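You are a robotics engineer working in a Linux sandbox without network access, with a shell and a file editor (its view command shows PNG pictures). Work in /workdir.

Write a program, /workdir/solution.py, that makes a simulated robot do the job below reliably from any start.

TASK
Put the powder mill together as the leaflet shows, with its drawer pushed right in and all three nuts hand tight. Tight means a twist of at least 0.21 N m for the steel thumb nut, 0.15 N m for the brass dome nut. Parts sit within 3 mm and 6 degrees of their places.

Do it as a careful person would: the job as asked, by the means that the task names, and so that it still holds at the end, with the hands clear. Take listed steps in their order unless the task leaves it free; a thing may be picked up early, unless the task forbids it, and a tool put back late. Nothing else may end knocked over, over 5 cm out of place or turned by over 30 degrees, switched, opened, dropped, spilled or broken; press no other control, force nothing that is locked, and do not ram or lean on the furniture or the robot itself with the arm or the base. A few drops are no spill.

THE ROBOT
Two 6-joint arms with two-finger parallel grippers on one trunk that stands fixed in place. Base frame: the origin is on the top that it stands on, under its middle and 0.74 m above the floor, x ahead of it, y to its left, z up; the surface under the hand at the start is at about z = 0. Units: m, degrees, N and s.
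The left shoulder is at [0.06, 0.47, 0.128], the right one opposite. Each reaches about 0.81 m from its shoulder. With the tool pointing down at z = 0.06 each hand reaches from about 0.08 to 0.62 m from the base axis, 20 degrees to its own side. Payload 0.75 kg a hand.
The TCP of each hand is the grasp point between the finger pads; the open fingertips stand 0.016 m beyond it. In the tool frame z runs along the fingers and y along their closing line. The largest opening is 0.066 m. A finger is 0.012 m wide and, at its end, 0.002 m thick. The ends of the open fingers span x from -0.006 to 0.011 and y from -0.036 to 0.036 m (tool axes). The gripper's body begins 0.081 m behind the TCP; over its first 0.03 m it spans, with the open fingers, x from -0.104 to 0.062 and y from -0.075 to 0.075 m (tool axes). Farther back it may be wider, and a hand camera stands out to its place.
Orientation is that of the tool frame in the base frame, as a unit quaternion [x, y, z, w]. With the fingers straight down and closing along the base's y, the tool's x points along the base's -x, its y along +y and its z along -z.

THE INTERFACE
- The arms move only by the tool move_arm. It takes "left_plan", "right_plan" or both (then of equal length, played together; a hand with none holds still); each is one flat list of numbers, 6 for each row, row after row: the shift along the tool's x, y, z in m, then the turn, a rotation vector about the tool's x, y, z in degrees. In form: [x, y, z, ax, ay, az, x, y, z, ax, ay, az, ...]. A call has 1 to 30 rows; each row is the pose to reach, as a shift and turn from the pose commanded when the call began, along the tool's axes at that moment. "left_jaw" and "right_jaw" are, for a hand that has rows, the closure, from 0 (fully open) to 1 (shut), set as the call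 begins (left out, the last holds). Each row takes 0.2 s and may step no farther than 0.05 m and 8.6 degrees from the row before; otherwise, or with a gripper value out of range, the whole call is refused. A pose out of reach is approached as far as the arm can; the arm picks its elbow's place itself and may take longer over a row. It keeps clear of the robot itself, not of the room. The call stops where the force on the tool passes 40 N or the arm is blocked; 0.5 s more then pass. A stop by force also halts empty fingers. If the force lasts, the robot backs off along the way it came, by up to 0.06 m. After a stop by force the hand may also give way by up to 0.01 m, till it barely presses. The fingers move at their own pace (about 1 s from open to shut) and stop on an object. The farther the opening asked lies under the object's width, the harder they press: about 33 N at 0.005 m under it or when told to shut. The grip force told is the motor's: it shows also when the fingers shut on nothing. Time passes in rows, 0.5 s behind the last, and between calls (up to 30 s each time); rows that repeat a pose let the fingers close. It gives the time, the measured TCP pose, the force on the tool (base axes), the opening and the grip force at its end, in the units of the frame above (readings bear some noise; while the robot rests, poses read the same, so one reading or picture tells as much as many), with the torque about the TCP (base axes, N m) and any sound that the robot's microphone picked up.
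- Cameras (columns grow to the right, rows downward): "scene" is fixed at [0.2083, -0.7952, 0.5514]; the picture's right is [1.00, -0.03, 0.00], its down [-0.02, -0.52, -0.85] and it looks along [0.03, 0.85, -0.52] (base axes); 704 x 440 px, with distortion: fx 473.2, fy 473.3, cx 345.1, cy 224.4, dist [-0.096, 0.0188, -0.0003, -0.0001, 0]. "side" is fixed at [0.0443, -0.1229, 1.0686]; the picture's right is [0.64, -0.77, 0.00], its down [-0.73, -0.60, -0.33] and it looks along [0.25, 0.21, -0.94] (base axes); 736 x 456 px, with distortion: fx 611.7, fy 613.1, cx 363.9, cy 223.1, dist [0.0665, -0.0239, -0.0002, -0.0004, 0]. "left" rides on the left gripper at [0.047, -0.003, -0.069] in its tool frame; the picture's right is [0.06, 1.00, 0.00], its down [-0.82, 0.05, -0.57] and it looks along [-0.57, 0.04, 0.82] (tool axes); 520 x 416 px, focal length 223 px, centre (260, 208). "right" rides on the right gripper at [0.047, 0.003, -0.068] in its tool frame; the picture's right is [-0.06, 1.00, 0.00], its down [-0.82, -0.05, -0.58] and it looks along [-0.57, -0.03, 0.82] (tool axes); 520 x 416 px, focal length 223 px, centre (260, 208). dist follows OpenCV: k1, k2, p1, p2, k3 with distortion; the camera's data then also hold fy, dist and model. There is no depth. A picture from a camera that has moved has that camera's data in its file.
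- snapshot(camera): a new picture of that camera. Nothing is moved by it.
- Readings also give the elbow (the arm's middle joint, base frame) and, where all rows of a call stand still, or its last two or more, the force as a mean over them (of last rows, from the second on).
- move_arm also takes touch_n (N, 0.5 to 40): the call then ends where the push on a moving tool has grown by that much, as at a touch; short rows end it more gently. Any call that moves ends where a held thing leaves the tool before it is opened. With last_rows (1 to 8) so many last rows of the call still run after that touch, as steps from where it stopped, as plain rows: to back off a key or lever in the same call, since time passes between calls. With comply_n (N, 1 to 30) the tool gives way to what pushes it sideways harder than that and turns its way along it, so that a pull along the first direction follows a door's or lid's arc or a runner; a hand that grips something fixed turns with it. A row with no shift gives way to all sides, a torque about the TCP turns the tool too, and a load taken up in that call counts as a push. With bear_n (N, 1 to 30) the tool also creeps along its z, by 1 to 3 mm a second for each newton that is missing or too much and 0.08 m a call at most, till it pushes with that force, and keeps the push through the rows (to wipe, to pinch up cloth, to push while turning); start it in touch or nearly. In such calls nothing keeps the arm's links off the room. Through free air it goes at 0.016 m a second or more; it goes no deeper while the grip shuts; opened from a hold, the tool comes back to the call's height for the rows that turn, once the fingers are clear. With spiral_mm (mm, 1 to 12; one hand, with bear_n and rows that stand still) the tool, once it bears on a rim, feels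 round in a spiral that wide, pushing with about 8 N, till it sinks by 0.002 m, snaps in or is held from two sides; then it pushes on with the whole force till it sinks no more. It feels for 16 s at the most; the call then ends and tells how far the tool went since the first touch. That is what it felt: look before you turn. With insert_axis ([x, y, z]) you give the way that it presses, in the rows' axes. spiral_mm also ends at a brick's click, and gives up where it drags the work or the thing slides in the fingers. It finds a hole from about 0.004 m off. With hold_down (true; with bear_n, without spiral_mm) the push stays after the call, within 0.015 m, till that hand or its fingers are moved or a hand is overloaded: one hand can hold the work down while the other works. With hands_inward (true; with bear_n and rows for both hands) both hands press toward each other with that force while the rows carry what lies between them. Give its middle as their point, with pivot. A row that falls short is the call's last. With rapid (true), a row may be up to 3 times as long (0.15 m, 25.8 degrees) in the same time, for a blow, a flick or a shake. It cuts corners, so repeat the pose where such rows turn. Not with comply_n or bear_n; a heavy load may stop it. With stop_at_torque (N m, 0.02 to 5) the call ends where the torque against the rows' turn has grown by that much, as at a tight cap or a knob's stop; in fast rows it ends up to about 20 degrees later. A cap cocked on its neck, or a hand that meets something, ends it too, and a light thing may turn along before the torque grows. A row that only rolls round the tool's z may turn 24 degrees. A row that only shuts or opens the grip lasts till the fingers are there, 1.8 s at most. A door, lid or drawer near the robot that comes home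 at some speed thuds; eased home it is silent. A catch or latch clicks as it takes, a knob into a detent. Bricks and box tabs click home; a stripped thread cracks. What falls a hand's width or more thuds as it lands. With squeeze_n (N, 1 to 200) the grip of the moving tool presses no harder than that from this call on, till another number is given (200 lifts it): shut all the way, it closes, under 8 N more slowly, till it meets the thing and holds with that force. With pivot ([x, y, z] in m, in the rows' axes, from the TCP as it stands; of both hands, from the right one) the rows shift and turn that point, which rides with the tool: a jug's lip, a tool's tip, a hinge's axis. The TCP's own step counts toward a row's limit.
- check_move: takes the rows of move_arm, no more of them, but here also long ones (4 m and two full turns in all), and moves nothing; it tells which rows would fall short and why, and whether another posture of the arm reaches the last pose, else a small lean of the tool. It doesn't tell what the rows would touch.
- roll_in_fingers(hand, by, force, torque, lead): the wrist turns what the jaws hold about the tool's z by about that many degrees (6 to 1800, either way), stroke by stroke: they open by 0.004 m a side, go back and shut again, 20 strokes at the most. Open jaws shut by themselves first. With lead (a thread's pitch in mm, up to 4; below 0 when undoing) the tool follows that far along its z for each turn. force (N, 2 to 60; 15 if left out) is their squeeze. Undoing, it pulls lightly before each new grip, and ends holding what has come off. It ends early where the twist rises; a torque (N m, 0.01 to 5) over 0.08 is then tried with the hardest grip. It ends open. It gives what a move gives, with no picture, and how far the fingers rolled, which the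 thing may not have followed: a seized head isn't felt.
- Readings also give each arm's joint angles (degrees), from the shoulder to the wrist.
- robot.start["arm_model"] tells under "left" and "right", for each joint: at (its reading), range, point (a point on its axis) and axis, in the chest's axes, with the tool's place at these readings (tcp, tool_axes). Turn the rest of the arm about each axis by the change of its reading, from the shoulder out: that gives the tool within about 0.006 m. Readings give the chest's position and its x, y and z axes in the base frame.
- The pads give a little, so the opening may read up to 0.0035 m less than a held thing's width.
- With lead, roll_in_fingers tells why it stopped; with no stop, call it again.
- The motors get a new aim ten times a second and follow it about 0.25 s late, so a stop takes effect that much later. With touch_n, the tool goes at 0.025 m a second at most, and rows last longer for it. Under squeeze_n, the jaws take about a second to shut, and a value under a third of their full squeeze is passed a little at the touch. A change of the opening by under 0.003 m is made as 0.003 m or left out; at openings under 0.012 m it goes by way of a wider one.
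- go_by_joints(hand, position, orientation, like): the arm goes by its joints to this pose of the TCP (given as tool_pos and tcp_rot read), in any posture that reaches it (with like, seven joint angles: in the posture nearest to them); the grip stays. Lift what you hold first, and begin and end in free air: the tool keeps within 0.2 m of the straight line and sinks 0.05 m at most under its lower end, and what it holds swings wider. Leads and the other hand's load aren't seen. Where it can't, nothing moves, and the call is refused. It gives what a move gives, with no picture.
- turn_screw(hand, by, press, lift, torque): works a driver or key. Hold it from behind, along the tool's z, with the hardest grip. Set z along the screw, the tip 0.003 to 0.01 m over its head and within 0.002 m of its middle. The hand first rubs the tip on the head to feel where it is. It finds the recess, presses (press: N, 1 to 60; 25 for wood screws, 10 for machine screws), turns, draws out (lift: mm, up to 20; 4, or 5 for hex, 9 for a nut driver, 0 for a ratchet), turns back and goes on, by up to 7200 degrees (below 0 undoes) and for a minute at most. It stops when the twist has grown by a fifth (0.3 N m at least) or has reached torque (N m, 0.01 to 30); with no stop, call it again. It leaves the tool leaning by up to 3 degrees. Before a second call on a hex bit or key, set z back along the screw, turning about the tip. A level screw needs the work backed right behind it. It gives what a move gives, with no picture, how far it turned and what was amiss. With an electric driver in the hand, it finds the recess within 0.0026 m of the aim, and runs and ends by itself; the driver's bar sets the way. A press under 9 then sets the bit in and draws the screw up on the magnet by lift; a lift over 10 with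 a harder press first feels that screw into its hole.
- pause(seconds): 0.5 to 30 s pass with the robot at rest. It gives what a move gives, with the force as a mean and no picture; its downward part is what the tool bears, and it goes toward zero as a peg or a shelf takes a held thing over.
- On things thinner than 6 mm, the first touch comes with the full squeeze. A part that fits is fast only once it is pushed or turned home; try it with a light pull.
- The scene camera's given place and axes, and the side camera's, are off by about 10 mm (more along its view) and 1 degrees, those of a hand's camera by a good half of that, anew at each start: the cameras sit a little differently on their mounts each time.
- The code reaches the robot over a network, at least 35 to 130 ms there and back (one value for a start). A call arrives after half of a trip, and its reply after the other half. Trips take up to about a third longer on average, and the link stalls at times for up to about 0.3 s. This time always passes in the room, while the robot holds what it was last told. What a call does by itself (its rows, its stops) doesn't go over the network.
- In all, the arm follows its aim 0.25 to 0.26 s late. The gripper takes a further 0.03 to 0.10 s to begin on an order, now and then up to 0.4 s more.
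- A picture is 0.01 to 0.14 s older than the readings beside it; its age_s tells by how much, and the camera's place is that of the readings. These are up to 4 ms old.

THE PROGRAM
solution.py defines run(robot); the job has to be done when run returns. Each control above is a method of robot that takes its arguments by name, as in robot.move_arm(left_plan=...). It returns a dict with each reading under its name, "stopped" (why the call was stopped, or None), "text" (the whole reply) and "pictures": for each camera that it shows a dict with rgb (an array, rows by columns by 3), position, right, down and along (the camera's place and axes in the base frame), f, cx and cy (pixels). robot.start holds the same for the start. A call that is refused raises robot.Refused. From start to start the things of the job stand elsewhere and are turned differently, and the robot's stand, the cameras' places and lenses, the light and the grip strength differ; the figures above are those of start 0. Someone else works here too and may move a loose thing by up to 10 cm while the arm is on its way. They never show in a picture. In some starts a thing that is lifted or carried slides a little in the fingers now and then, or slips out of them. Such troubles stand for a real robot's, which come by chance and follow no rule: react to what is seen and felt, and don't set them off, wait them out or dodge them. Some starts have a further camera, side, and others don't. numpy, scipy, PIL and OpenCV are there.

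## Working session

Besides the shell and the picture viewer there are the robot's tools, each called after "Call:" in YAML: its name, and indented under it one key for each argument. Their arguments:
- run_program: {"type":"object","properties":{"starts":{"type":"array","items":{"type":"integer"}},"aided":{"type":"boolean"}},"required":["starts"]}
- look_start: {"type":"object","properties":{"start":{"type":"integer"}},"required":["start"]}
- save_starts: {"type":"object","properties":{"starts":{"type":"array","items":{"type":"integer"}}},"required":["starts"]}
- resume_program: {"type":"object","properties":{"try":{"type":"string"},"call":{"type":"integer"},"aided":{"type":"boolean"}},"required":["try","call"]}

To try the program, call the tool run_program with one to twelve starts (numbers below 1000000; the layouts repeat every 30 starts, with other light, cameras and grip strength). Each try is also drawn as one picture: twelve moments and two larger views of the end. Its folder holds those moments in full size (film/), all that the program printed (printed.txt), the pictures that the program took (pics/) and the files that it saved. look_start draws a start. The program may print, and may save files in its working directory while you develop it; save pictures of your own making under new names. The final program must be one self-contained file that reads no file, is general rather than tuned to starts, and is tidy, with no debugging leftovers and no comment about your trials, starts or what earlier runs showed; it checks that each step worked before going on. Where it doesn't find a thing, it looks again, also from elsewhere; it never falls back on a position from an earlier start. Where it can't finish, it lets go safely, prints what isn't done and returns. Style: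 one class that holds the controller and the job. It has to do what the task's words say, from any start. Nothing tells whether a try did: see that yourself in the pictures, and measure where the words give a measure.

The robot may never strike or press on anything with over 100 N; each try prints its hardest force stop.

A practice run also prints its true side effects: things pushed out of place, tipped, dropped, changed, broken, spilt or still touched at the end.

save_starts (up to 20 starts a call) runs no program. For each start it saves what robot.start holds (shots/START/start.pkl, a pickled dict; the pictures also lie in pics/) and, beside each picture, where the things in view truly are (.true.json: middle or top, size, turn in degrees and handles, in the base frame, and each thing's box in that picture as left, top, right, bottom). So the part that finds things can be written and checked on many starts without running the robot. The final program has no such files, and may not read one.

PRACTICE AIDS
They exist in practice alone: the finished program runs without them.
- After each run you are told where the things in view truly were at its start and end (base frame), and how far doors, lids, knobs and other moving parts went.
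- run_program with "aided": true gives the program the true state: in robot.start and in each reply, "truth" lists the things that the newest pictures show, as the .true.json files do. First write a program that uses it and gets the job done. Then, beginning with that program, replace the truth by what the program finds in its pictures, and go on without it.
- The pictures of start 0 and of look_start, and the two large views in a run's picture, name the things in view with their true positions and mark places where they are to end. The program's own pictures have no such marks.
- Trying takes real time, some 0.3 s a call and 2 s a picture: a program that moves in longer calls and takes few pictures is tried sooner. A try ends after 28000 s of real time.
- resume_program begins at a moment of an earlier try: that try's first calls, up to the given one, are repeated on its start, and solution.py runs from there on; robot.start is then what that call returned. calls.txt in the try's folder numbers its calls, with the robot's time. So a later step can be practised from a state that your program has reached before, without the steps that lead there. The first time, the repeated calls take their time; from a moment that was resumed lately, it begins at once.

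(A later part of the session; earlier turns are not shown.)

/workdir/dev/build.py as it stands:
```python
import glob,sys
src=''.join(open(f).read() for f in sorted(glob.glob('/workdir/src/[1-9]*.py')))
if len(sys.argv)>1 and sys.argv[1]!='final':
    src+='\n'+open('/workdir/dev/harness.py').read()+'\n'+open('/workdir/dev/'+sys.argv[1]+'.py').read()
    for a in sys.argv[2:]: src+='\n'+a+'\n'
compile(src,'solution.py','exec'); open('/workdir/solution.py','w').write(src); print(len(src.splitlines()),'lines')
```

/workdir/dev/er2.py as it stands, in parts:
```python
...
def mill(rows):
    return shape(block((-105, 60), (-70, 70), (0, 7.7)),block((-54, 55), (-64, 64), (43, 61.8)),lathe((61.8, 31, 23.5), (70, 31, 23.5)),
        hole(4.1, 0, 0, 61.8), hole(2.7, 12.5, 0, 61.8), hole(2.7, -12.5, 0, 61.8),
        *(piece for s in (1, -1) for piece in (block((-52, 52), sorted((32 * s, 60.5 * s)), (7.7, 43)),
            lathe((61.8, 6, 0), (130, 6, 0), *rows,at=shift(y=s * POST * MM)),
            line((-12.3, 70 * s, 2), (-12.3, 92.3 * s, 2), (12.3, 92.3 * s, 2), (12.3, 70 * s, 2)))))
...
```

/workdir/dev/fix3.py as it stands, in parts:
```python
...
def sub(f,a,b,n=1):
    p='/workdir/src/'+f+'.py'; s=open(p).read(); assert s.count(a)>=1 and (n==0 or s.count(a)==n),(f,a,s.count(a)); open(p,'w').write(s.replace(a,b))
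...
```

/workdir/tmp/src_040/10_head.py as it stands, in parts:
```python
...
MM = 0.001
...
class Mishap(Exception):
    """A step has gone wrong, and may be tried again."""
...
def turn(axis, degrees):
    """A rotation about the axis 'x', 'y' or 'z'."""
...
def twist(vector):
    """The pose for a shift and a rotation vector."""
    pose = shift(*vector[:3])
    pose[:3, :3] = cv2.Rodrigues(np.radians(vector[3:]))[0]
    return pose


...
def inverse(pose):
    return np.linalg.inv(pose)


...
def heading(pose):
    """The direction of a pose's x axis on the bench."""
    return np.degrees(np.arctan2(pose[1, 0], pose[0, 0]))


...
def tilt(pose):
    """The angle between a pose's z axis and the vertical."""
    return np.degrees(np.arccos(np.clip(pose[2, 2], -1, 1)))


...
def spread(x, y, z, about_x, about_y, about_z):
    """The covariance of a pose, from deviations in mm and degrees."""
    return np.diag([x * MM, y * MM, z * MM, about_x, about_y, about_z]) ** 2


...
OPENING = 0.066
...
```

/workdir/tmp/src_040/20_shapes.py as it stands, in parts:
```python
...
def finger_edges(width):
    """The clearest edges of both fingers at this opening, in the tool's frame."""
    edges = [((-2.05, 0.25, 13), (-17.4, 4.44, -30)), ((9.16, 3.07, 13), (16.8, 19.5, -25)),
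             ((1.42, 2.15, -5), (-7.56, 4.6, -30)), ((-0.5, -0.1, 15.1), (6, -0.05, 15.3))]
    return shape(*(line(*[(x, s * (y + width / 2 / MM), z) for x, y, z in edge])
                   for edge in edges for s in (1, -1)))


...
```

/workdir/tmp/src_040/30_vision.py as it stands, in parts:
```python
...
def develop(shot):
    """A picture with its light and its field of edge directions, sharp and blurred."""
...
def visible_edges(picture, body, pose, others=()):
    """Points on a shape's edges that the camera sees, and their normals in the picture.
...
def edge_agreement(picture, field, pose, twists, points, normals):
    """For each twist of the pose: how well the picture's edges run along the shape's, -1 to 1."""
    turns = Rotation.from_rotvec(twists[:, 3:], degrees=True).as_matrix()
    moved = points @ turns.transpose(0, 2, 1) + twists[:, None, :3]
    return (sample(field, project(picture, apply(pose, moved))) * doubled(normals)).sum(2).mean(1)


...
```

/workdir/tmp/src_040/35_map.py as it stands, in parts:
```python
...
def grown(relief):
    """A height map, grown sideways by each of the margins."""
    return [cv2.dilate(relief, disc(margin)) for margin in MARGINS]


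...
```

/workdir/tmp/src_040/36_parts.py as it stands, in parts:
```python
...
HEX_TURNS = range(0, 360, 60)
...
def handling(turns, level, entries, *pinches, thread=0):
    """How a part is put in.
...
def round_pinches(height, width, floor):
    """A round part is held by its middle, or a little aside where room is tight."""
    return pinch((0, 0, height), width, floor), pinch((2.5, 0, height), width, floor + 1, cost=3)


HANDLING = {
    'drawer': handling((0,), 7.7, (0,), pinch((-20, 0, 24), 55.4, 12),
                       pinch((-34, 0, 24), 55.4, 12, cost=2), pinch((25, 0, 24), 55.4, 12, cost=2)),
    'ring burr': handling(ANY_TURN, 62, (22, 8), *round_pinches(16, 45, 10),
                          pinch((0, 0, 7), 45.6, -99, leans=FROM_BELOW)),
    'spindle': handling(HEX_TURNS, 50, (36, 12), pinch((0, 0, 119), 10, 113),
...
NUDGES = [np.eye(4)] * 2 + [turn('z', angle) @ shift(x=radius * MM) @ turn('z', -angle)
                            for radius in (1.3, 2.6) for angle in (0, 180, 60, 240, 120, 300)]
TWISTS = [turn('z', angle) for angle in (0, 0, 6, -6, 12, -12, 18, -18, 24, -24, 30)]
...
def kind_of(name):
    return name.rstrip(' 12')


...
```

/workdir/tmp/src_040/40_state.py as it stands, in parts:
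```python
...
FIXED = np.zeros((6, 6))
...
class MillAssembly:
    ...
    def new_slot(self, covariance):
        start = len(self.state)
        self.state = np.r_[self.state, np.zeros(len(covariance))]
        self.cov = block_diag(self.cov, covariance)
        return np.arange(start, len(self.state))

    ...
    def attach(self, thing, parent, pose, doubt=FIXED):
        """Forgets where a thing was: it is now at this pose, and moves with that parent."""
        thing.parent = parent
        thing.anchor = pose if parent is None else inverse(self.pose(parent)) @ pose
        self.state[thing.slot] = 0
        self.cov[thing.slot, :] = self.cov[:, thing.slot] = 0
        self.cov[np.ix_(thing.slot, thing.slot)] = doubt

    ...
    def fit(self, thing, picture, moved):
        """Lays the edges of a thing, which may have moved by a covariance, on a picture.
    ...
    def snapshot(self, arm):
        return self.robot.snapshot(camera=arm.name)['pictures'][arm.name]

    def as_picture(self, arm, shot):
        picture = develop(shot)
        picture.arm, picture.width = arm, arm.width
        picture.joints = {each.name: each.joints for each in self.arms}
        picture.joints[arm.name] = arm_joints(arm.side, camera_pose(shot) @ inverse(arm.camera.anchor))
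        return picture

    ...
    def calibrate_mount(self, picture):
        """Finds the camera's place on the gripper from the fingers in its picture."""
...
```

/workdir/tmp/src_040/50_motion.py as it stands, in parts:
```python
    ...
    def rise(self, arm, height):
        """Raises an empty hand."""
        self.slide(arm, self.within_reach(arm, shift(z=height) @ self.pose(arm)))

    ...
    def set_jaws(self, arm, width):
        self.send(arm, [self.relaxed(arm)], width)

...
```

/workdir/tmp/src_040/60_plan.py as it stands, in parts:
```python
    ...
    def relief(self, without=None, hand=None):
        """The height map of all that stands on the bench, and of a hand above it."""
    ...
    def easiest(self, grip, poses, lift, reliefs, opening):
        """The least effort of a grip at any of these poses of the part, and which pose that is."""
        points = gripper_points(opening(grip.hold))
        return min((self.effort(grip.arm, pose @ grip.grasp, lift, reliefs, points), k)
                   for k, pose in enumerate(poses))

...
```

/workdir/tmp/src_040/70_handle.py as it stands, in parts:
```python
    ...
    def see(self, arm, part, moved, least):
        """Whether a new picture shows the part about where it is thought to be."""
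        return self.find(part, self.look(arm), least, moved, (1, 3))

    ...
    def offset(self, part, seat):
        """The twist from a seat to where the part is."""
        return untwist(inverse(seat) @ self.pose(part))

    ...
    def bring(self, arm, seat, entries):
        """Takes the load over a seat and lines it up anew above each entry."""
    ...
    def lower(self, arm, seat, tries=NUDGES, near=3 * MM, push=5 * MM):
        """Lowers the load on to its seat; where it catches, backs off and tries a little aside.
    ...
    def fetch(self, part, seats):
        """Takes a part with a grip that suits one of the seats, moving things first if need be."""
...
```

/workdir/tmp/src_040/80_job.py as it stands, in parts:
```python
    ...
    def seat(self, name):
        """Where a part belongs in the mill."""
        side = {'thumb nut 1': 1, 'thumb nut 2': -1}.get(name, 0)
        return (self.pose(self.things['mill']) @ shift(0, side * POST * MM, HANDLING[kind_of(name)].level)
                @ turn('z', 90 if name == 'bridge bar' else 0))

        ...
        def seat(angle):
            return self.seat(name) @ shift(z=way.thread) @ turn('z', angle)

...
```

View /workdir/tmp/a.png

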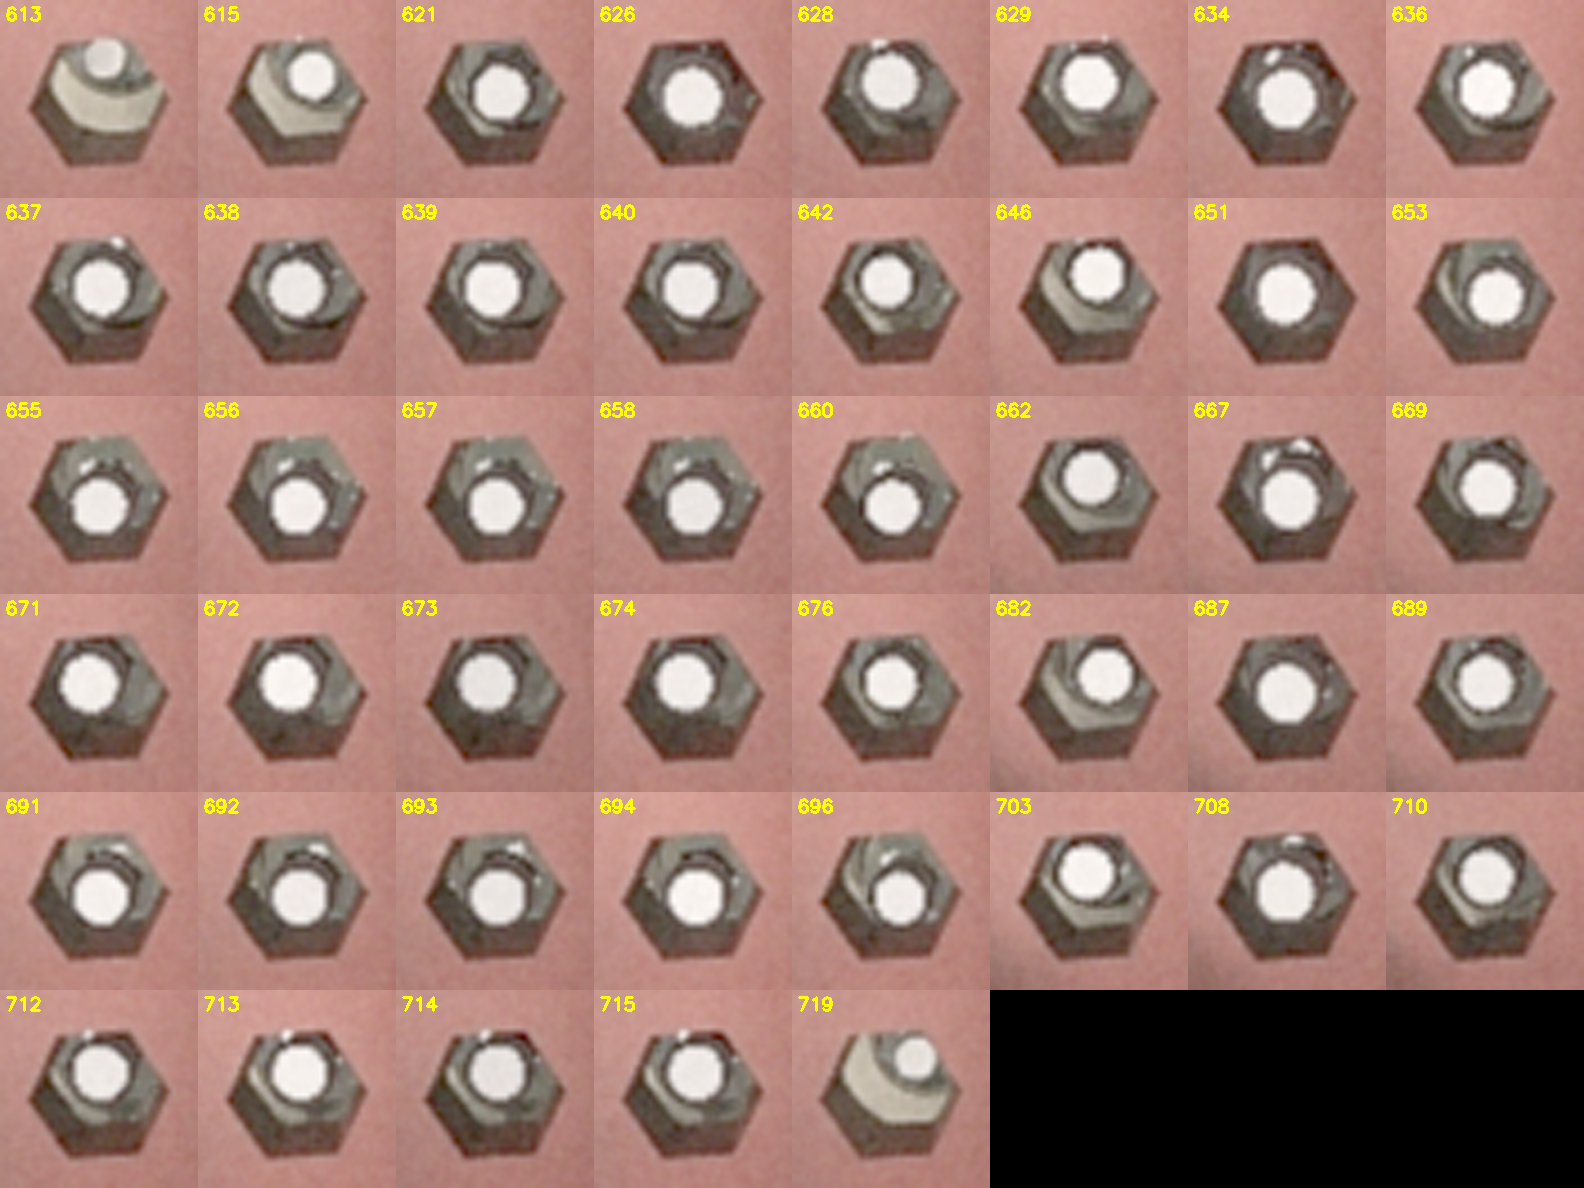

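```bash
cd /workdir/dev; cat fix3.py | head -12; python - <<'E'
from fix3 import sub
sub('40_state','''    def calibrate_mount(self, picture):
        """Finds the camera's place on the gripper from the fingers in its picture."""
        arm = picture.arm
        fingers = Record(name='fingers', shape=finger_edges(picture.width), parent=arm,
                         anchor=np.eye(4), slot=self.new_slot(FIXED))
        best = max((self.fit(fingers, picture, FIXED) for _ in range(8)), key=lambda fit: fit.agreement)
        if best.agreement < 0.55:
            raise Mishap(f'the {arm.name} fingers are not seen')
        self.state, self.cov = best.state, best.cov
''','''    def calibrate_mount(self, arm):
        """Finds the camera's place from the open fingers, and checks it with the fingers half shut."""
        def picture_at(width):
            self.set_jaws(arm, width)
            return self.as_picture(arm, self.snapshot(arm))

        def proven(fit):
            pose = inverse(arm.camera.anchor @ twist(fit.state[arm.camera.slot]))
            edges = visible_edges(half, finger_edges(half.width), pose)
            return edge_agreement(half, half.field, pose, np.zeros((1, 6)), *edges)[0] > 0.5

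        wide, half = picture_at(OPENING), picture_at(OPENING / 2)
        fingers = Record(name='fingers', shape=finger_edges(wide.width), parent=arm,
                         anchor=np.eye(4), slot=self.new_slot(FIXED))
        fits = [self.fit(fingers, wide, FIXED) for _ in range(8)]
        fits = [fit for fit in fits if fit.agreement > 0.5 and proven(fit)]
        if not fits:
            self.rise(arm, 0.01)
            raise Mishap(f'the {arm.name} fingers are not seen')
        best = max(fits, key=lambda fit: fit.agreement)
        self.state, self.cov = best.state, best.cov
''')
sub('80_job','''            self.calibrate_mount(self.as_picture(arm, self.snapshot(arm)))
''','''            self.calibrate_mount(arm)
''')
E
grep -n "as_picture\|snapshot" ../src/*.py *.py | grep -v "^t[0-9]\b" | head -20
```

```text
import re
def sub(f,a,b,n=1):
    p='/workdir/src/'+f+'.py'; s=open(p).read(); assert s.count(a)>=1 and (n==0 or s.count(a)==n),(f,a,s.count(a)); open(p,'w').write(s.replace(a,b))
if __name__=='__main__':
  sub('10_head','JOINT_PLAY = np.array([0.17, 0.8, 0.48, 0.22, 0.22, 0.2])\n','''JOINT_LAG = np.array([[-0.2, -1.95, -0.7, -0.22, -0.27, -0.2], [0.2, -0.2, 0.05, 0.22, 0.12, 0.2]])
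LAG_CHANGE = np.array([[0.2, 0.9, 0.4, 0.25, 0.3, 0.2], [0.2, 0.35, 0.35, 0.25, 0.3, 0.2]])
''')
  sub('10_head','PAD = shift(x=3 * MM, z=9 * MM)\n','PAD = shift(x=3 * MM, z=9 * MM)\nPALM = np.array([-0.009, 0, -0.079])\n')
  sub('10_head','''def in_range(joints):
    return bool(np.all((joints > JOINT_RANGE[:, 0]) & (joints < JOINT_RANGE[:, 1])))
''','''def reachable(side, joints):
    """Whether the joints are in their ranges and keep the palm off the trunk and the arm's foot."""
../src/40_state.py:160:    def snapshot(self, arm):
../src/40_state.py:161:        return self.robot.snapshot(camera=arm.name)['pictures'][arm.name]
../src/40_state.py:163:    def as_picture(self, arm, shot):
../src/40_state.py:190:            return self.as_picture(arm, self.snapshot(arm))
../src/40_state.py:220:        picture = self.as_picture(arm, self.snapshot(arm))
base.py:35:        return s.note('snap:'+c+':'+tag,s.r.snapshot(camera=c))
er1.py:22:        s.snapshot=lambda a:None; s.as_picture=lambda a,b:p; s.mask_hands=lambda p:None
fix9.py:9:sub('80_job',"""            if not self.calibrate_mount(self.as_picture(arm, self.snapshot(arm))):
fix9.py:11:""","""            self.calibrate_mount(self.as_picture(arm, self.snapshot(arm)))
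mt0.py:8:        pic=s.as_picture(arm,st['pictures'][arm.name])
off.py:28:        a.width=r['width']; pics.append(s.as_picture(a,r['shot']))
t11.py:10:            keep(a,s.robot.snapshot(camera=a.name)['pictures'][a.name])
```

```bash
cd /workdir/dev; python - <<'E'
from fix3 import sub
sub('40_state','''    def snapshot(self, arm):
        return self.robot.snapshot(camera=arm.name)['pictures'][arm.name]

    def as_picture(self, arm, shot):
        picture = develop(shot)
''','''    def snapshot(self, arm):
        shot = self.robot.snapshot(camera=arm.name)['pictures'][arm.name]
        picture = develop(shot)
''')
sub('40_state','self.as_picture(arm, self.snapshot(arm))','self.snapshot(arm)',2)
sub('36_parts','''def handling(turns, level, entries, *pinches, thread=0):
    """How a part is put in.

    turns leave it looking the same, and level is the height of its seat in the mill. entries
    are the heights over the seat at which it meets something, and thread is the way that it
    is screwed down, all in mm.
    """
    return Record(turns=turns, level=level * MM, entries=np.array(entries) * MM, pinches=pinches,
                  thread=thread * MM)
''','''def handling(turns, level, entries, *pinches, thread=0, near=3):
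    """How a part is put in.

    turns leave it looking the same, and level is the height of its seat in the mill. entries
    are the heights over the seat at which it meets something, thread is the way that it is
    screwed down, and near is the widest gap at which it counts as down, all in mm.
    """
    return Record(turns=turns, level=level * MM, entries=np.array(entries) * MM, pinches=pinches,
                  thread=thread * MM, near=near * MM)
''')
sub('36_parts','*round_pinches(7, 25, 2), thread=7),','*round_pinches(7, 25, 2), thread=7, near=1.8),')
sub('36_parts',"TWISTS = [turn('z', angle) for angle in (0, 0, 6, -6, 12, -12, 18, -18, 24, -24, 30)]",
    "TWISTS = [turn('z', way * angle) for angle in range(7, 56, 8) for way in (1, -1)]")
sub('70_handle','''    def lower(self, arm, seat, tries=NUDGES, near=3 * MM, push=5 * MM):''','''    def lower(self, arm, seat, near, tries=NUDGES, push=5 * MM):''')
sub('70_handle','if left < near + 0.15 * MM * count:','if left < near * min(1 + count / 20, 1.5):')
sub('70_handle','self.lower(arm, lambda: spot, near=8 * MM, push=2 * MM)','self.lower(arm, lambda: spot, 8 * MM, push=2 * MM)')
sub('80_job','''        for _ in range(3):
            self.attach(part, mill, seat())
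            seen = self.see(arm, part, spread(0.8, 0.8, 1, 1, 1, yaws), 0.3)
            off = self.offset(part, seat())
            if seen and np.linalg.norm(off[:3]) < 3 * MM and np.linalg.norm(off[3:]) < 6:
''','''        turned = turn('z', self.offset(part, seat())[5])
        for _ in range(3):
            self.attach(part, mill, seat() @ turned)
            seen = self.see(arm, part, spread(0.8, 0.8, 1, 1, 1, yaws), 0.3)
            off = self.offset(part, seat())
            if seen and np.linalg.norm(off[:3]) < 3 * MM and tilt(self.pose(part)) < 6:
''')
sub('80_job','''        part, way = self.things[name], HANDLING[kind_of(name)]
        angles, tries = way.turns, NUDGES
        if name == 'crank':
            flats = heading(inverse(self.seat(name)) @ self.pose(self.things['spindle']))
            angles, tries = flats + np.array(HEX_TURNS), TWISTS
        grip = self.fetch(part, [seat(angle) for angle in angles])
        place = functools.partial(seat, angles[grip.seat])
        self.bring(grip.arm, place, way.entries - way.thread)
        self.lower(grip.arm, place, tries)
''','''        part, way, keyed = self.things[name], HANDLING[kind_of(name)], name == 'crank'
        flats = heading(inverse(self.seat(name)) @ self.pose(self.things['spindle']))
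        angles = flats + np.array(HEX_TURNS) if keyed else way.turns
        grip = self.fetch(part, [seat(angle) for angle in angles])
        place = functools.partial(seat, angles[grip.seat])
        self.bring(grip.arm, place, way.entries - way.thread)
        self.lower(grip.arm, place, way.near, NUDGES[:8] + self.twists(grip, place()) if keyed else NUDGES)
''')
sub('80_job','''    def put_in(self, name):
''','''    def twists(self, grip, seat):
        """The turns of the crank over its seat, to find the spindle's flats, that the arm can make."""
        reliefs = grown(self.relief())
        return [aside for aside in TWISTS
                if self.easiest(grip, [seat @ aside], 0.02, reliefs, ajar)[0] < np.inf]

    def put_in(self, name):
''')
E
awk 'length>110{print FILENAME": "FNR}' ../src/*.py; python build.py t12 "MAXCALLS=1500"
```

```text
2105 lines
```

Call:
run_program:
  starts: [94,105,108,109,110,111,112,113,114,115,116,117]
  aided: true

```text
start 94: the program ran to its end; ended at 1038 s after 757 calls; force stops 0; side effects: none; picture: runs/042_start94/film.png
truly, at the start (base frame, m): powder drawer middle [0.207, 0.162, 0.017], turned 30.0 degrees; ring burr middle [0.438, 0.362, 0.011], turned -87.0 degrees; burr spindle middle [0.391, 0.262, 0.078], turned -95.0 degrees; brass hopper middle [0.393, 0.131, 0.027], turned 73.0 degrees; green bridge bar middle [0.153, -0.18, 0.006], turned 99.0 degrees; cream spacer collar middle [0.447, -0.114, 0.009], turned 175.0 degrees; red crank middle [0.255, -0.206, 0.022], turned 80.0 degrees; steel thumb nut middle [0.201, -0.002, 0.007], turned 141.0 degrees; steel thumb nut middle [0.364, -0.128, 0.007], turned 104.0 degrees; brass dome nut middle [0.35, -0.184, 0.011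], turned -71.0 degrees; mill leaflet middle [0.614, -0.01, 0.133], turned -95.0 degrees; red spring clip middle [0.297, 0.442, 0.016], turned -88.0 degrees; red spring clip middle [0.392, 0.433, 0.016], turned -100.0 degrees
truly, at the end (base frame, m): powder drawer middle [0.309, -0.005, 0.025], turned -96.0 degrees; ring burr middle [0.326, -0.008, 0.073], turned -119.0 degrees; burr spindle middle [0.326, -0.007, 0.12], turned 20.0 degrees; brass hopper middle [0.327, -0.009, 0.097], turned 178.0 degrees; green bridge bar middle [0.326, -0.007, 0.136], turned 84.0 degrees; cream spacer collar middle [0.326, -0.007, 0.151], turned 149.0 degrees; red crank middle [0.291, -0.023, 0.183], turned -155.0 degrees; steel thumb nut middle [0.33, 0.044, 0.149], turned 46.0 degrees; steel thumb nut middle [0.321, -0.059, 0.149], turned 107.0 degrees; brass dome nut middle [0.326, -0.007, 0.189], turned 46.0 degrees; red spring clip middle [0.297, 0.442, 0.016], turned -88.0 degrees; pale mould half middle [0.361, 0.526, 0.023], turned 0.0 degrees; red spring clip middle [0.392, 0.433, 0.016], turned -100.0 degrees; mould leaflet middle [0.629, 0.677, 0.133], turned -95.0 degrees
#267 put in the thumb nut 1: the thumb nut 1 slipped out of the fingers
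calls 757 steps 18 wall 1951 cpu 89 {'go_by_joints': (26, 50), 'move_arm': (571, 1552), 'snapshot': (160, 109)}

start 105: the program ran to its end; ended at 957 s after 701 calls; force stops 0; side effects: none; picture: runs/042_start105/film.png
truly, at the start (base frame, m): powder drawer middle [0.163, -0.126, 0.017], turned -93.0 degrees; ring burr middle [0.4, 0.002, 0.011], turned 53.0 degrees; burr spindle middle [0.313, 0.098, 0.078], turned -77.0 degrees; brass hopper middle [0.19, 0.078, 0.027], turned 21.0 degrees; green bridge bar middle [0.256, -0.446, 0.006], turned -1.0 degrees; cream spacer collar middle [0.48, -0.546, 0.009], turned -177.0 degrees; red crank middle [0.418, -0.133, 0.022], turned -91.0 degrees; steel thumb nut middle [0.333, -0.325, 0.007], turned -153.0 degrees; steel thumb nut middle [0.46, -0.392, 0.007], turned 70.0 degrees; brass dome nut middle [0.407, -0.549, 0.011], turned -163.0 degrees; mould leaflet middle [0.411, 0.566, 0.133], turned -77.0 degrees; pale mould half middle [0.203, 0.34, 0.023], turned 18.0 degrees; red spring clip middle [0.261, 0.26, 0.016], turned -82.0 degrees; red spring clip middle [0.168, 0.24, 0.016], turned -70.0 degrees; dark mould half middle [0.126, 0.682, 0.023], turned 9.0 degrees; piercing pin middle [0.165, 0.787, 0.042], turned -77.0 degrees
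truly, at the end (base frame, m): powder drawer middle [0.317, -0.183, 0.025], turned -78.0 degrees; ring burr middle [0.334, -0.179, 0.073], turned -159.0 degrees; burr spindle middle [0.334, -0.179, 0.12], turned -20.0 degrees; brass hopper middle [0.335, -0.179, 0.097], turned -164.0 degrees; green bridge bar middle [0.334, -0.178, 0.136], turned 103.0 degrees; cream spacer collar middle [0.334, -0.179, 0.151], turned -123.0 degrees; red crank middle [0.307, -0.206, 0.183], turned -135.0 degrees; steel thumb nut middle [0.345, -0.23, 0.149], turned -34.0 degrees; steel thumb nut middle [0.323, -0.129, 0.149], turned 109.0 degrees; brass dome nut middle [0.334, -0.179, 0.189], turned -16.0 degrees; mould leaflet middle [0.411, 0.566, 0.133], turned -77.0 degrees; pale mould half middle [0.203, 0.34, 0.023], turned 18.0 degrees; red spring clip middle [0.261, 0.26, 0.016], turned -82.0 degrees; red spring clip middle [0.168, 0.24, 0.016], turned -70.0 degrees; dark mould half middle [0.126, 0.682, 0.023], turned 9.0 degrees; piercing pin middle [0.165, 0.787, 0.042], turned -77.0 degrees
calls 701 steps 18 wall 1890 cpu 73 {'go_by_joints': (20, 34), 'move_arm': (541, 1536), 'snapshot': (140, 94)}

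start 108: the program ran to its end; ended at 967 s after 746 calls; force stops 0; side effects: none; picture: runs/042_start108/film.png
truly, at the start (base frame, m): powder drawer middle [0.237, 0.096, 0.017], turned 93.0 degrees; ring burr middle [0.268, 0.228, 0.011], turned 47.0 degrees; burr spindle middle [0.365, 0.215, 0.078], turned -89.0 degrees; brass hopper middle [0.44, -0.016, 0.027], turned -156.0 degrees; green bridge bar middle [0.071, -0.213, 0.006], turned 161.0 degrees; cream spacer collar middle [0.276, -0.269, 0.009], turned -27.0 degrees; red crank middle [0.16, -0.006, 0.022], turned 59.0 degrees; steel thumb nut middle [0.214, -0.087, 0.007], turned 83.0 degrees; steel thumb nut middle [0.2, -0.196, 0.007], turned 51.0 degrees; brass dome nut middle [0.477, -0.304, 0.011], turned 94.0 degrees; mill leaflet middle [0.616, -0.047, 0.133], turned -88.0 degrees; red spring clip middle [0.251, 0.382, 0.016], turned -82.0 degrees; red spring clip middle [0.346, 0.385, 0.016], turned -94.0 degrees; pale mould half middle [0.304, 0.474, 0.023], turned 6.0 degrees
truly, at the end (base frame, m): powder drawer middle [0.315, -0.062, 0.025], turned -89.0 degrees; ring burr middle [0.332, -0.06, 0.073], turned -27.0 degrees; burr spindle middle [0.332, -0.06, 0.12], turned 146.0 degrees; brass hopper middle [0.333, -0.06, 0.097], turned 87.0 degrees; green bridge bar middle [0.332, -0.06, 0.136], turned 91.0 degrees; cream spacer collar middle [0.332, -0.06, 0.151], turned -29.0 degrees; red crank middle [0.3, -0.08, 0.183], turned -149.0 degrees; steel thumb nut middle [0.333, -0.113, 0.149], turned -63.0 degrees; steel thumb nut middle [0.331, -0.009, 0.149], turned 46.0 degrees; brass dome nut middle [0.332, -0.06, 0.189], turned -140.0 degrees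; pale mould half middle [0.304, 0.474, 0.023], turned 6.0 degrees; red spring clip middle [0.346, 0.385, 0.016], turned -94.0 degrees; red spring clip middle [0.251, 0.382, 0.016], turned -82.0 degrees; mould leaflet middle [0.553, 0.655, 0.133], turned -89.0 degrees
calls 746 steps 18 wall 1871 cpu 73 {'go_by_joints': (16, 31), 'move_arm': (578, 1511), 'snapshot': (152, 115)}

start 109: the program ran to its end; ended at 1003 s after 686 calls; force stops 0; side effects: none; picture: runs/042_start109/film.png
truly, at the start (base frame, m): powder drawer middle [0.238, 0.171, 0.017], turned -179.0 degrees; ring burr middle [0.464, 0.301, 0.011], turned 81.0 degrees; burr spindle middle [0.366, 0.302, 0.078], turned -94.0 degrees; brass hopper middle [0.419, 0.089, 0.027], turned -9.0 degrees; green bridge bar middle [0.133, -0.068, 0.006], turned 174.0 degrees; cream spacer collar middle [0.432, -0.156, 0.009], turned -84.0 degrees; red crank middle [0.129, -0.219, 0.022], turned 115.0 degrees; steel thumb nut middle [0.349, -0.113, 0.007], turned -81.0 degrees; steel thumb nut middle [0.212, -0.137, 0.007], turned 177.0 degrees; brass dome nut middle [0.201, -0.321, 0.011], turned -11.0 degrees; mill leaflet middle [0.582, 0.009, 0.133], turned -94.0 degrees; red spring clip middle [0.364, 0.473, 0.016], turned -99.0 degrees; red spring clip middle [0.269, 0.48, 0.016], turned -87.0 degrees
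truly, at the end (base frame, m): powder drawer middle [0.288, 0.033, 0.025], turned -94.0 degrees; ring burr middle [0.305, 0.031, 0.073], turned -58.0 degrees; burr spindle middle [0.304, 0.031, 0.12], turned -159.0 degrees; brass hopper middle [0.306, 0.03, 0.097], turned -64.0 degrees; green bridge bar middle [0.304, 0.031, 0.136], turned -95.0 degrees; cream spacer collar middle [0.304, 0.031, 0.151], turned -58.0 degrees; red crank middle [0.27, 0.014, 0.182], turned -153.0 degrees; steel thumb nut middle [0.3, -0.021, 0.149], turned 19.0 degrees; steel thumb nut middle [0.309, 0.083, 0.149], turned 49.0 degrees; brass dome nut middle [0.303, 0.031, 0.189], turned 87.0 degrees; red spring clip middle [0.269, 0.48, 0.016], turned -87.0 degrees; red spring clip middle [0.364, 0.473, 0.016], turned -99.0 degrees; pale mould half middle [0.332, 0.565, 0.023], turned 1.0 degrees; mould leaflet middle [0.597, 0.72, 0.133], turned -94.0 degrees
calls 686 steps 18 wall 1853 cpu 70 {'go_by_joints': (16, 31), 'move_arm': (535, 1498), 'snapshot': (135, 110)}

start 110: the program ran to its end; ended at 1002 s after 725 calls; force stops 0; side effects: none; picture: runs/042_start110/film.png
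truly, at the start (base frame, m): powder drawer middle [0.206, -0.108, 0.017], turned -74.0 degrees; ring burr middle [0.156, -0.04, 0.011], turned 172.0 degrees; burr spindle middle [0.33, 0.022, 0.078], turned -78.0 degrees; brass hopper middle [0.402, -0.069, 0.027], turned 102.0 degrees; green bridge bar middle [0.274, -0.406, 0.006], turned -155.0 degrees; cream spacer collar middle [0.192, -0.286, 0.009], turned 120.0 degrees; red crank middle [0.444, -0.277, 0.022], turned -107.0 degrees; steel thumb nut middle [0.402, -0.404, 0.007], turned -46.0 degrees; steel thumb nut middle [0.512, -0.423, 0.007], turned 135.0 degrees; brass dome nut middle [0.569, -0.476, 0.011], turned 159.0 degrees; mould leaflet middle [0.434, 0.489, 0.133], turned -78.0 degrees; dark mould half middle [0.15, 0.608, 0.023], turned 8.0 degrees; pale mould half middle [0.223, 0.266, 0.023], turned 17.0 degrees; piercing pin middle [0.191, 0.714, 0.042], turned -78.0 degrees; piercing pin middle [0.153, 0.706, 0.042], turned -78.0 degrees; piercing pin middle [0.116, 0.698, 0.042], turned -78.0 degrees
truly, at the end (base frame, m): powder drawer middle [0.331, -0.258, 0.025], turned -78.0 degrees; ring burr middle [0.348, -0.255, 0.073], turned 174.0 degrees; burr spindle middle [0.347, -0.255, 0.12], turned 98.0 degrees; brass hopper middle [0.348, -0.255, 0.097], turned 106.0 degrees; green bridge bar middle [0.348, -0.254, 0.136], turned -78.0 degrees; cream spacer collar middle [0.347, -0.254, 0.151], turned 116.0 degrees; red crank middle [0.32, -0.281, 0.183], turned -137.0 degrees; steel thumb nut middle [0.358, -0.306, 0.149], turned 28.0 degrees; steel thumb nut middle [0.337, -0.204, 0.149], turned -152.0 degrees; brass dome nut middle [0.347, -0.255, 0.189], turned -16.0 degrees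; mould leaflet middle [0.434, 0.489, 0.133], turned -78.0 degrees; dark mould half middle [0.15, 0.608, 0.023], turned 8.0 degrees; pale mould half middle [0.223, 0.266, 0.023], turned 17.0 degrees; piercing pin middle [0.153, 0.706, 0.042], turned -78.0 degrees; red spring clip middle [0.28, 0.186, 0.016], turned -83.0 degrees; red spring clip middle [0.187, 0.166, 0.016], turned -71.0 degrees
#441 put in the collar: the collar is not where it was
calls 725 steps 18 wall 1987 cpu 92 {'go_by_joints': (20, 37), 'move_arm': (542, 1583), 'snapshot': (163, 115)}

start 111: the program ran to its end; ended at 1262 s after 878 calls; force stops 0; side effects: none; picture: runs/042_start111/film.png
truly, at the start (base frame, m): powder drawer middle [0.224, 0.119, 0.017], turned 39.0 degrees; ring burr middle [0.533, 0.253, 0.011], turned -45.0 degrees; burr spindle middle [0.397, 0.258, 0.078], turned -92.0 degrees; brass hopper middle [0.458, -0.029, 0.027], turned 80.0 degrees; green bridge bar middle [0.361, -0.342, 0.006], turned -131.0 degrees; cream spacer collar middle [0.105, -0.022, 0.009], turned -106.0 degrees; red crank middle [0.148, -0.26, 0.022], turned 39.0 degrees; steel thumb nut middle [0.417, -0.125, 0.007], turned -12.0 degrees; steel thumb nut middle [0.292, -0.149, 0.007], turned -90.0 degrees; brass dome nut middle [0.458, -0.199, 0.011], turned 114.0 degrees; mill leaflet middle [0.629, -0.021, 0.133], turned -93.0 degrees
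truly, at the end (base frame, m): powder drawer middle [0.328, -0.013, 0.025], turned -92.0 degrees; ring burr middle [0.345, -0.015, 0.073], turned -110.0 degrees; burr spindle middle [0.345, -0.015, 0.12], turned -97.0 degrees; brass hopper middle [0.346, -0.014, 0.097], turned 127.0 degrees; green bridge bar middle [0.345, -0.015, 0.136], turned 87.0 degrees; cream spacer collar middle [0.345, -0.015, 0.151], turned 83.0 degrees; red crank middle [0.312, -0.033, 0.183], turned -151.0 degrees; steel thumb nut middle [0.347, 0.037, 0.149], turned -62.0 degrees; steel thumb nut middle [0.343, -0.067, 0.149], turned 149.0 degrees; brass dome nut middle [0.345, -0.015, 0.189], turned -123.0 degrees; red spring clip middle [0.294, 0.432, 0.016], turned -85.0 degrees; pale mould half middle [0.353, 0.52, 0.023], turned 3.0 degrees; red spring clip middle [0.389, 0.428, 0.016], turned -97.0 degrees; mould leaflet middle [0.613, 0.684, 0.133], turned -92.0 degrees
calls 878 steps 18 wall 2298 cpu 71 {'go_by_joints': (38, 70), 'move_arm': (693, 1889), 'snapshot': (147, 115)}

start 112: the program ran to its end; ended at 974 s after 701 calls; force stops 0; side effects: none; picture: runs/042_start112/film.png
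truly, at the start (base frame, m): powder drawer middle [0.257, 0.174, 0.017], turned -154.0 degrees; ring burr middle [0.117, 0.027, 0.011], turned -3.0 degrees; burr spindle middle [0.338, 0.267, 0.078], turned -88.0 degrees; brass hopper middle [0.184, 0.337, 0.027], turned -125.0 degrees; green bridge bar middle [0.088, -0.102, 0.006], turned 0.0 degrees; cream spacer collar middle [0.47, -0.29, 0.009], turned 122.0 degrees; red crank middle [0.199, -0.368, 0.022], turned 45.0 degrees; steel thumb nut middle [0.215, -0.117, 0.007], turned 19.0 degrees; steel thumb nut middle [0.37, -0.231, 0.007], turned 179.0 degrees; brass dome nut middle [0.558, -0.301, 0.011], turned -130.0 degrees; mill leaflet middle [0.511, 0.049, 0.133], turned -98.0 degrees
truly, at the end (base frame, m): powder drawer middle [0.289, -0.009, 0.025], turned -89.0 degrees; ring burr middle [0.306, -0.01, 0.073], turned -31.0 degrees; burr spindle middle [0.306, -0.009, 0.12], turned -94.0 degrees; brass hopper middle [0.306, -0.01, 0.097], turned 47.0 degrees; green bridge bar middle [0.306, -0.008, 0.136], turned -88.0 degrees; cream spacer collar middle [0.305, -0.009, 0.151], turned 170.0 degrees; red crank middle [0.273, -0.029, 0.182], turned -149.0 degrees; steel thumb nut middle [0.304, 0.043, 0.149], turned 34.0 degrees; steel thumb nut middle [0.308, -0.061, 0.149], turned -100.0 degrees; brass dome nut middle [0.305, -0.009, 0.189], turned -72.0 degrees; red spring clip middle [0.318, 0.437, 0.016], turned -93.0 degrees; pale mould half middle [0.276, 0.526, 0.023], turned 7.0 degrees; red spring clip middle [0.223, 0.434, 0.016], turned -81.0 degrees; mould leaflet middle [0.523, 0.708, 0.133], turned -88.0 degrees
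calls 701 steps 18 wall 1862 cpu 74 {'go_by_joints': (16, 30), 'move_arm': (541, 1498), 'snapshot': (144, 105)}

start 113: the program ran to its end; ended at 1053 s after 757 calls; force stops 0; side effects: none; picture: runs/042_start113/film.png
truly, at the start (base frame, m): powder drawer middle [0.151, 0.01, 0.017], turned 17.0 degrees; ring burr middle [0.089, 0.194, 0.011], turned 95.0 degrees; burr spindle middle [0.357, 0.227, 0.078], turned -93.0 degrees; brass hopper middle [0.366, 0.122, 0.027], turned -94.0 degrees; green bridge bar middle [0.386, -0.013, 0.006], turned 100.0 degrees; cream spacer collar middle [0.143, -0.118, 0.009], turned -45.0 degrees; red crank middle [0.42, -0.305, 0.022], turned -70.0 degrees; steel thumb nut middle [0.285, -0.246, 0.007], turned -20.0 degrees; steel thumb nut middle [0.264, -0.358, 0.007], turned 147.0 degrees; brass dome nut middle [0.256, -0.43, 0.011], turned 60.0 degrees; pale mould half middle [0.315, 0.489, 0.023], turned 2.0 degrees; red spring clip middle [0.35, 0.398, 0.016], turned -98.0 degrees; red spring clip middle [0.255, 0.402, 0.016], turned -86.0 degrees; mould leaflet middle [0.576, 0.652, 0.133], turned -93.0 degrees; mill leaflet middle [0.582, -0.059, 0.133], turned -93.0 degrees
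truly, at the end (base frame, m): powder drawer middle [0.287, -0.046, 0.025], turned -93.0 degrees; ring burr middle [0.304, -0.046, 0.073], turned -136.0 degrees; burr spindle middle [0.304, -0.045, 0.12], turned -158.0 degrees; brass hopper middle [0.305, -0.047, 0.097], turned -19.0 degrees; green bridge bar middle [0.305, -0.045, 0.136], turned 87.0 degrees; cream spacer collar middle [0.305, -0.045, 0.151], turned -83.0 degrees; red crank middle [0.271, -0.063, 0.183], turned -153.0 degrees; steel thumb nut middle [0.302, -0.098, 0.149], turned -5.0 degrees; steel thumb nut middle [0.306, 0.006, 0.149], turned 19.0 degrees; brass dome nut middle [0.304, -0.046, 0.189], turned -2.0 degrees; pale mould half middle [0.315, 0.489, 0.023], turned 2.0 degrees; red spring clip middle [0.255, 0.402, 0.016], turned -86.0 degrees; red spring clip middle [0.35, 0.398, 0.016], turned -98.0 degrees; mould leaflet middle [0.576, 0.652, 0.133], turned -93.0 degrees
calls 757 steps 18 wall 1988 cpu 73 {'go_by_joints': (20, 41), 'move_arm': (593, 1611), 'snapshot': (144, 113)}

start 114: the program ran to its end; ended at 1108 s after 782 calls; force stops 0; side effects: none; picture: runs/042_start114/film.png
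truly, at the start (base frame, m): powder drawer middle [0.237, -0.034, 0.017], turned -14.0 degrees; ring burr middle [0.13, -0.054, 0.011], turned 171.0 degrees; burr spindle middle [0.322, 0.115, 0.078], turned -80.0 degrees; brass hopper middle [0.435, 0.193, 0.027], turned -114.0 degrees; green bridge bar middle [0.34, -0.483, 0.006], turned 16.0 degrees; cream spacer collar middle [0.182, -0.183, 0.009], turned -131.0 degrees; red crank middle [0.446, -0.365, 0.022], turned 122.0 degrees; steel thumb nut middle [0.438, -0.181, 0.007], turned 39.0 degrees; steel thumb nut middle [0.371, -0.349, 0.007], turned 103.0 degrees; brass dome nut middle [0.39, -0.527, 0.011], turned 119.0 degrees; mould leaflet middle [0.444, 0.577, 0.133], turned -80.0 degrees; pale mould half middle [0.224, 0.362, 0.023], turned 15.0 degrees; red spring clip middle [0.278, 0.28, 0.016], turned -85.0 degrees; red spring clip middle [0.185, 0.264, 0.016], turned -73.0 degrees; mill leaflet middle [0.603, -0.116, 0.133], turned -80.0 degrees; dark mould half middle [0.165, 0.708, 0.023], turned 6.0 degrees
truly, at the end (base frame, m): powder drawer middle [0.311, -0.165, 0.025], turned -80.0 degrees; ring burr middle [0.328, -0.163, 0.073], turned 47.0 degrees; burr spindle middle [0.328, -0.163, 0.12], turned 156.0 degrees; brass hopper middle [0.329, -0.164, 0.097], turned -128.0 degrees; green bridge bar middle [0.328, -0.163, 0.136], turned 100.0 degrees; cream spacer collar middle [0.328, -0.163, 0.151], turned -124.0 degrees; red crank middle [0.299, -0.188, 0.182], turned -139.0 degrees; steel thumb nut middle [0.32, -0.112, 0.149], turned -51.0 degrees; steel thumb nut middle [0.337, -0.214, 0.149], turned 117.0 degrees; brass dome nut middle [0.327, -0.164, 0.189], turned 83.0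 degrees; mould leaflet middle [0.444, 0.577, 0.133], turned -80.0 degrees; pale mould half middle [0.224, 0.362, 0.023], turned 15.0 degrees; red spring clip middle [0.278, 0.28, 0.016], turned -85.0 degrees; red spring clip middle [0.185, 0.264, 0.016], turned -73.0 degrees; dark mould half middle [0.165, 0.708, 0.023], turned 6.0 degrees; piercing pin middle [0.21, 0.811, 0.042], turned -80.0 degrees
#60 start the drawer: the drawer is not where it was
calls 782 steps 18 wall 2050 cpu 102 {'go_by_joints': (22, 36), 'move_arm': (595, 1632), 'snapshot': (165, 129)}

start 115: the program ran to its end; ended at 1071 s after 735 calls; force stops 0; side effects: none; picture: runs/042_start115/film.png
truly, at the start (base frame, m): powder drawer middle [0.207, 0.06, 0.017], turned -85.0 degrees; ring burr middle [0.314, 0.347, 0.011], turned -80.0 degrees; burr spindle middle [0.363, 0.235, 0.078], turned -91.0 degrees; brass hopper middle [0.428, 0.001, 0.027], turned 65.0 degrees; green bridge bar middle [0.415, -0.256, 0.006], turned 97.0 degrees; cream spacer collar middle [0.381, -0.426, 0.009], turned -77.0 degrees; red crank middle [0.126, -0.117, 0.022], turned -38.0 degrees; steel thumb nut middle [0.245, -0.156, 0.007], turned 9.0 degrees; steel thumb nut middle [0.423, -0.117, 0.007], turned 72.0 degrees; brass dome nut middle [0.267, -0.368, 0.011], turned -27.0 degrees; mill leaflet middle [0.605, -0.035, 0.133], turned -91.0 degrees; red spring clip middle [0.256, 0.407, 0.016], turned -84.0 degrees; red spring clip middle [0.351, 0.405, 0.016], turned -96.0 degrees
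truly, at the end (base frame, m): powder drawer middle [0.302, -0.038, 0.025], turned -91.0 degrees; ring burr middle [0.32, -0.039, 0.073], turned -128.0 degrees; burr spindle middle [0.319, -0.039, 0.12], turned 144.0 degrees; brass hopper middle [0.32, -0.04, 0.097], turned 32.0 degrees; green bridge bar middle [0.32, -0.039, 0.136], turned 89.0 degrees; cream spacer collar middle [0.319, -0.039, 0.151], turned -42.0 degrees; red crank middle [0.286, -0.058, 0.182], turned -152.0 degrees; steel thumb nut middle [0.319, -0.091, 0.149], turned -169.0 degrees; steel thumb nut middle [0.32, 0.013, 0.149], turned -70.0 degrees; brass dome nut middle [0.319, -0.04, 0.189], turned 161.0 degrees; pale mould half middle [0.313, 0.496, 0.023], turned 4.0 degrees; red spring clip middle [0.256, 0.407, 0.016], turned -84.0 degrees; red spring clip middle [0.351, 0.405, 0.016], turned -96.0 degrees; mould leaflet middle [0.568, 0.667, 0.133], turned -91.0 degrees
#104 put in the ring burr: the ring burr is not where it was
calls 735 steps 18 wall 1914 cpu 107 {'go_by_joints': (18, 30), 'move_arm': (560, 1499), 'snapshot': (157, 128)}

start 116: the program ran to its end; ended at 1017 s after 765 calls; force stops 0; side effects: none; picture: runs/042_start116/film.png
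truly, at the start (base frame, m): powder drawer middle [0.153, -0.115, 0.017], turned 99.0 degrees; ring burr middle [0.436, 0.081, 0.011], turned 139.0 degrees; burr spindle middle [0.341, 0.112, 0.078], turned -81.0 degrees; brass hopper middle [0.281, -0.028, 0.027], turned 72.0 degrees; green bridge bar middle [0.184, -0.313, 0.006], turned 65.0 degrees; cream spacer collar middle [0.375, -0.382, 0.009], turned 1.0 degrees; red crank middle [0.475, -0.147, 0.022], turned -55.0 degrees; steel thumb nut middle [0.268, -0.264, 0.007], turned 149.0 degrees; steel thumb nut middle [0.283, -0.35, 0.007], turned -117.0 degrees; brass dome nut middle [0.488, -0.514, 0.011], turned -108.0 degrees; mould leaflet middle [0.465, 0.574, 0.133], turned -81.0 degrees; pale mould half middle [0.245, 0.359, 0.023], turned 14.0 degrees; red spring clip middle [0.298, 0.277, 0.016], turned -86.0 degrees; red spring clip middle [0.204, 0.261, 0.016], turned -74.0 degrees; dark mould half middle [0.187, 0.705, 0.023], turned 5.0 degrees; piercing pin middle [0.232, 0.808, 0.042], turned -81.0 degrees
truly, at the end (base frame, m): powder drawer middle [0.33, -0.168, 0.025], turned -81.0 degrees; ring burr middle [0.347, -0.166, 0.073], turned 176.0 degrees; burr spindle middle [0.347, -0.166, 0.12], turned 156.0 degrees; brass hopper middle [0.347, -0.165, 0.097], turned -93.0 degrees; green bridge bar middle [0.347, -0.166, 0.136], turned -81.0 degrees; cream spacer collar middle [0.346, -0.166, 0.151], turned 36.0 degrees; red crank middle [0.318, -0.191, 0.182], turned -139.0 degrees; steel thumb nut middle [0.338, -0.115, 0.149], turned -130.0 degrees; steel thumb nut middle [0.355, -0.217, 0.149], turned -151.0 degrees; brass dome nut middle [0.346, -0.167, 0.189], turned -156.0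 degrees; mould leaflet middle [0.465, 0.574, 0.133], turned -81.0 degrees; pale mould half middle [0.245, 0.359, 0.023], turned 14.0 degrees; red spring clip middle [0.298, 0.277, 0.016], turned -86.0 degrees; red spring clip middle [0.204, 0.261, 0.016], turned -74.0 degrees; dark mould half middle [0.187, 0.705, 0.023], turned 5.0 degrees; piercing pin middle [0.232, 0.808, 0.042], turned -81.0 degrees
calls 765 steps 18 wall 1960 cpu 79 {'go_by_joints': (18, 34), 'move_arm': (589, 1582), 'snapshot': (158, 118)}

start 117: the program ran to its end; ended at 1049 s after 810 calls; force stops 0; side effects: none; picture: runs/042_start117/film.png
truly, at the start (base frame, m): powder drawer middle [0.197, 0.171, 0.017], turned -84.0 degrees; ring burr middle [0.208, -0.048, 0.011], turned 20.0 degrees; burr spindle middle [0.384, 0.288, 0.078], turned -90.0 degrees; brass hopper middle [0.438, 0.089, 0.027], turned -127.0 degrees; green bridge bar middle [0.378, -0.321, 0.006], turned 21.0 degrees; cream spacer collar middle [0.217, -0.308, 0.009], turned -132.0 degrees; red crank middle [0.394, -0.137, 0.022], turned -178.0 degrees; steel thumb nut middle [0.223, 0.033, 0.007], turned 101.0 degrees; steel thumb nut middle [0.188, -0.196, 0.007], turned -46.0 degrees; brass dome nut middle [0.483, -0.201, 0.011], turned 8.0 degrees; mill leaflet middle [0.624, 0.041, 0.133], turned -89.0 degrees; red spring clip middle [0.37, 0.458, 0.016], turned -95.0 degrees; red spring clip middle [0.275, 0.458, 0.016], turned -83.0 degrees
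truly, at the end (base frame, m): powder drawer middle [0.325, 0.014, 0.025], turned -91.0 degrees; ring burr middle [0.343, 0.013, 0.073], turned -11.0 degrees; burr spindle middle [0.342, 0.013, 0.12], turned -154.0 degrees; brass hopper middle [0.342, 0.012, 0.097], turned -160.0 degrees; green bridge bar middle [0.343, 0.014, 0.136], turned -90.0 degrees; cream spacer collar middle [0.343, 0.013, 0.151], turned 76.0 degrees; red crank middle [0.309, -0.006, 0.182], turned -150.0 degrees; steel thumb nut middle [0.342, 0.065, 0.149], turned -77.0 degrees; steel thumb nut middle [0.342, -0.039, 0.149], turned -63.0 degrees; brass dome nut middle [0.342, 0.013, 0.189], turned 59.0 degrees; red spring clip middle [0.275, 0.458, 0.016], turned -83.0 degrees; red spring clip middle [0.37, 0.458, 0.016], turned -95.0 degrees; pale mould half middle [0.332, 0.548, 0.023], turned 5.0 degrees; mould leaflet middle [0.586, 0.721, 0.133], turned -90.0 degrees
calls 810 steps 18 wall 1933 cpu 76 {'go_by_joints': (28, 50), 'move_arm': (624, 1555), 'snapshot': (158, 107)}
```

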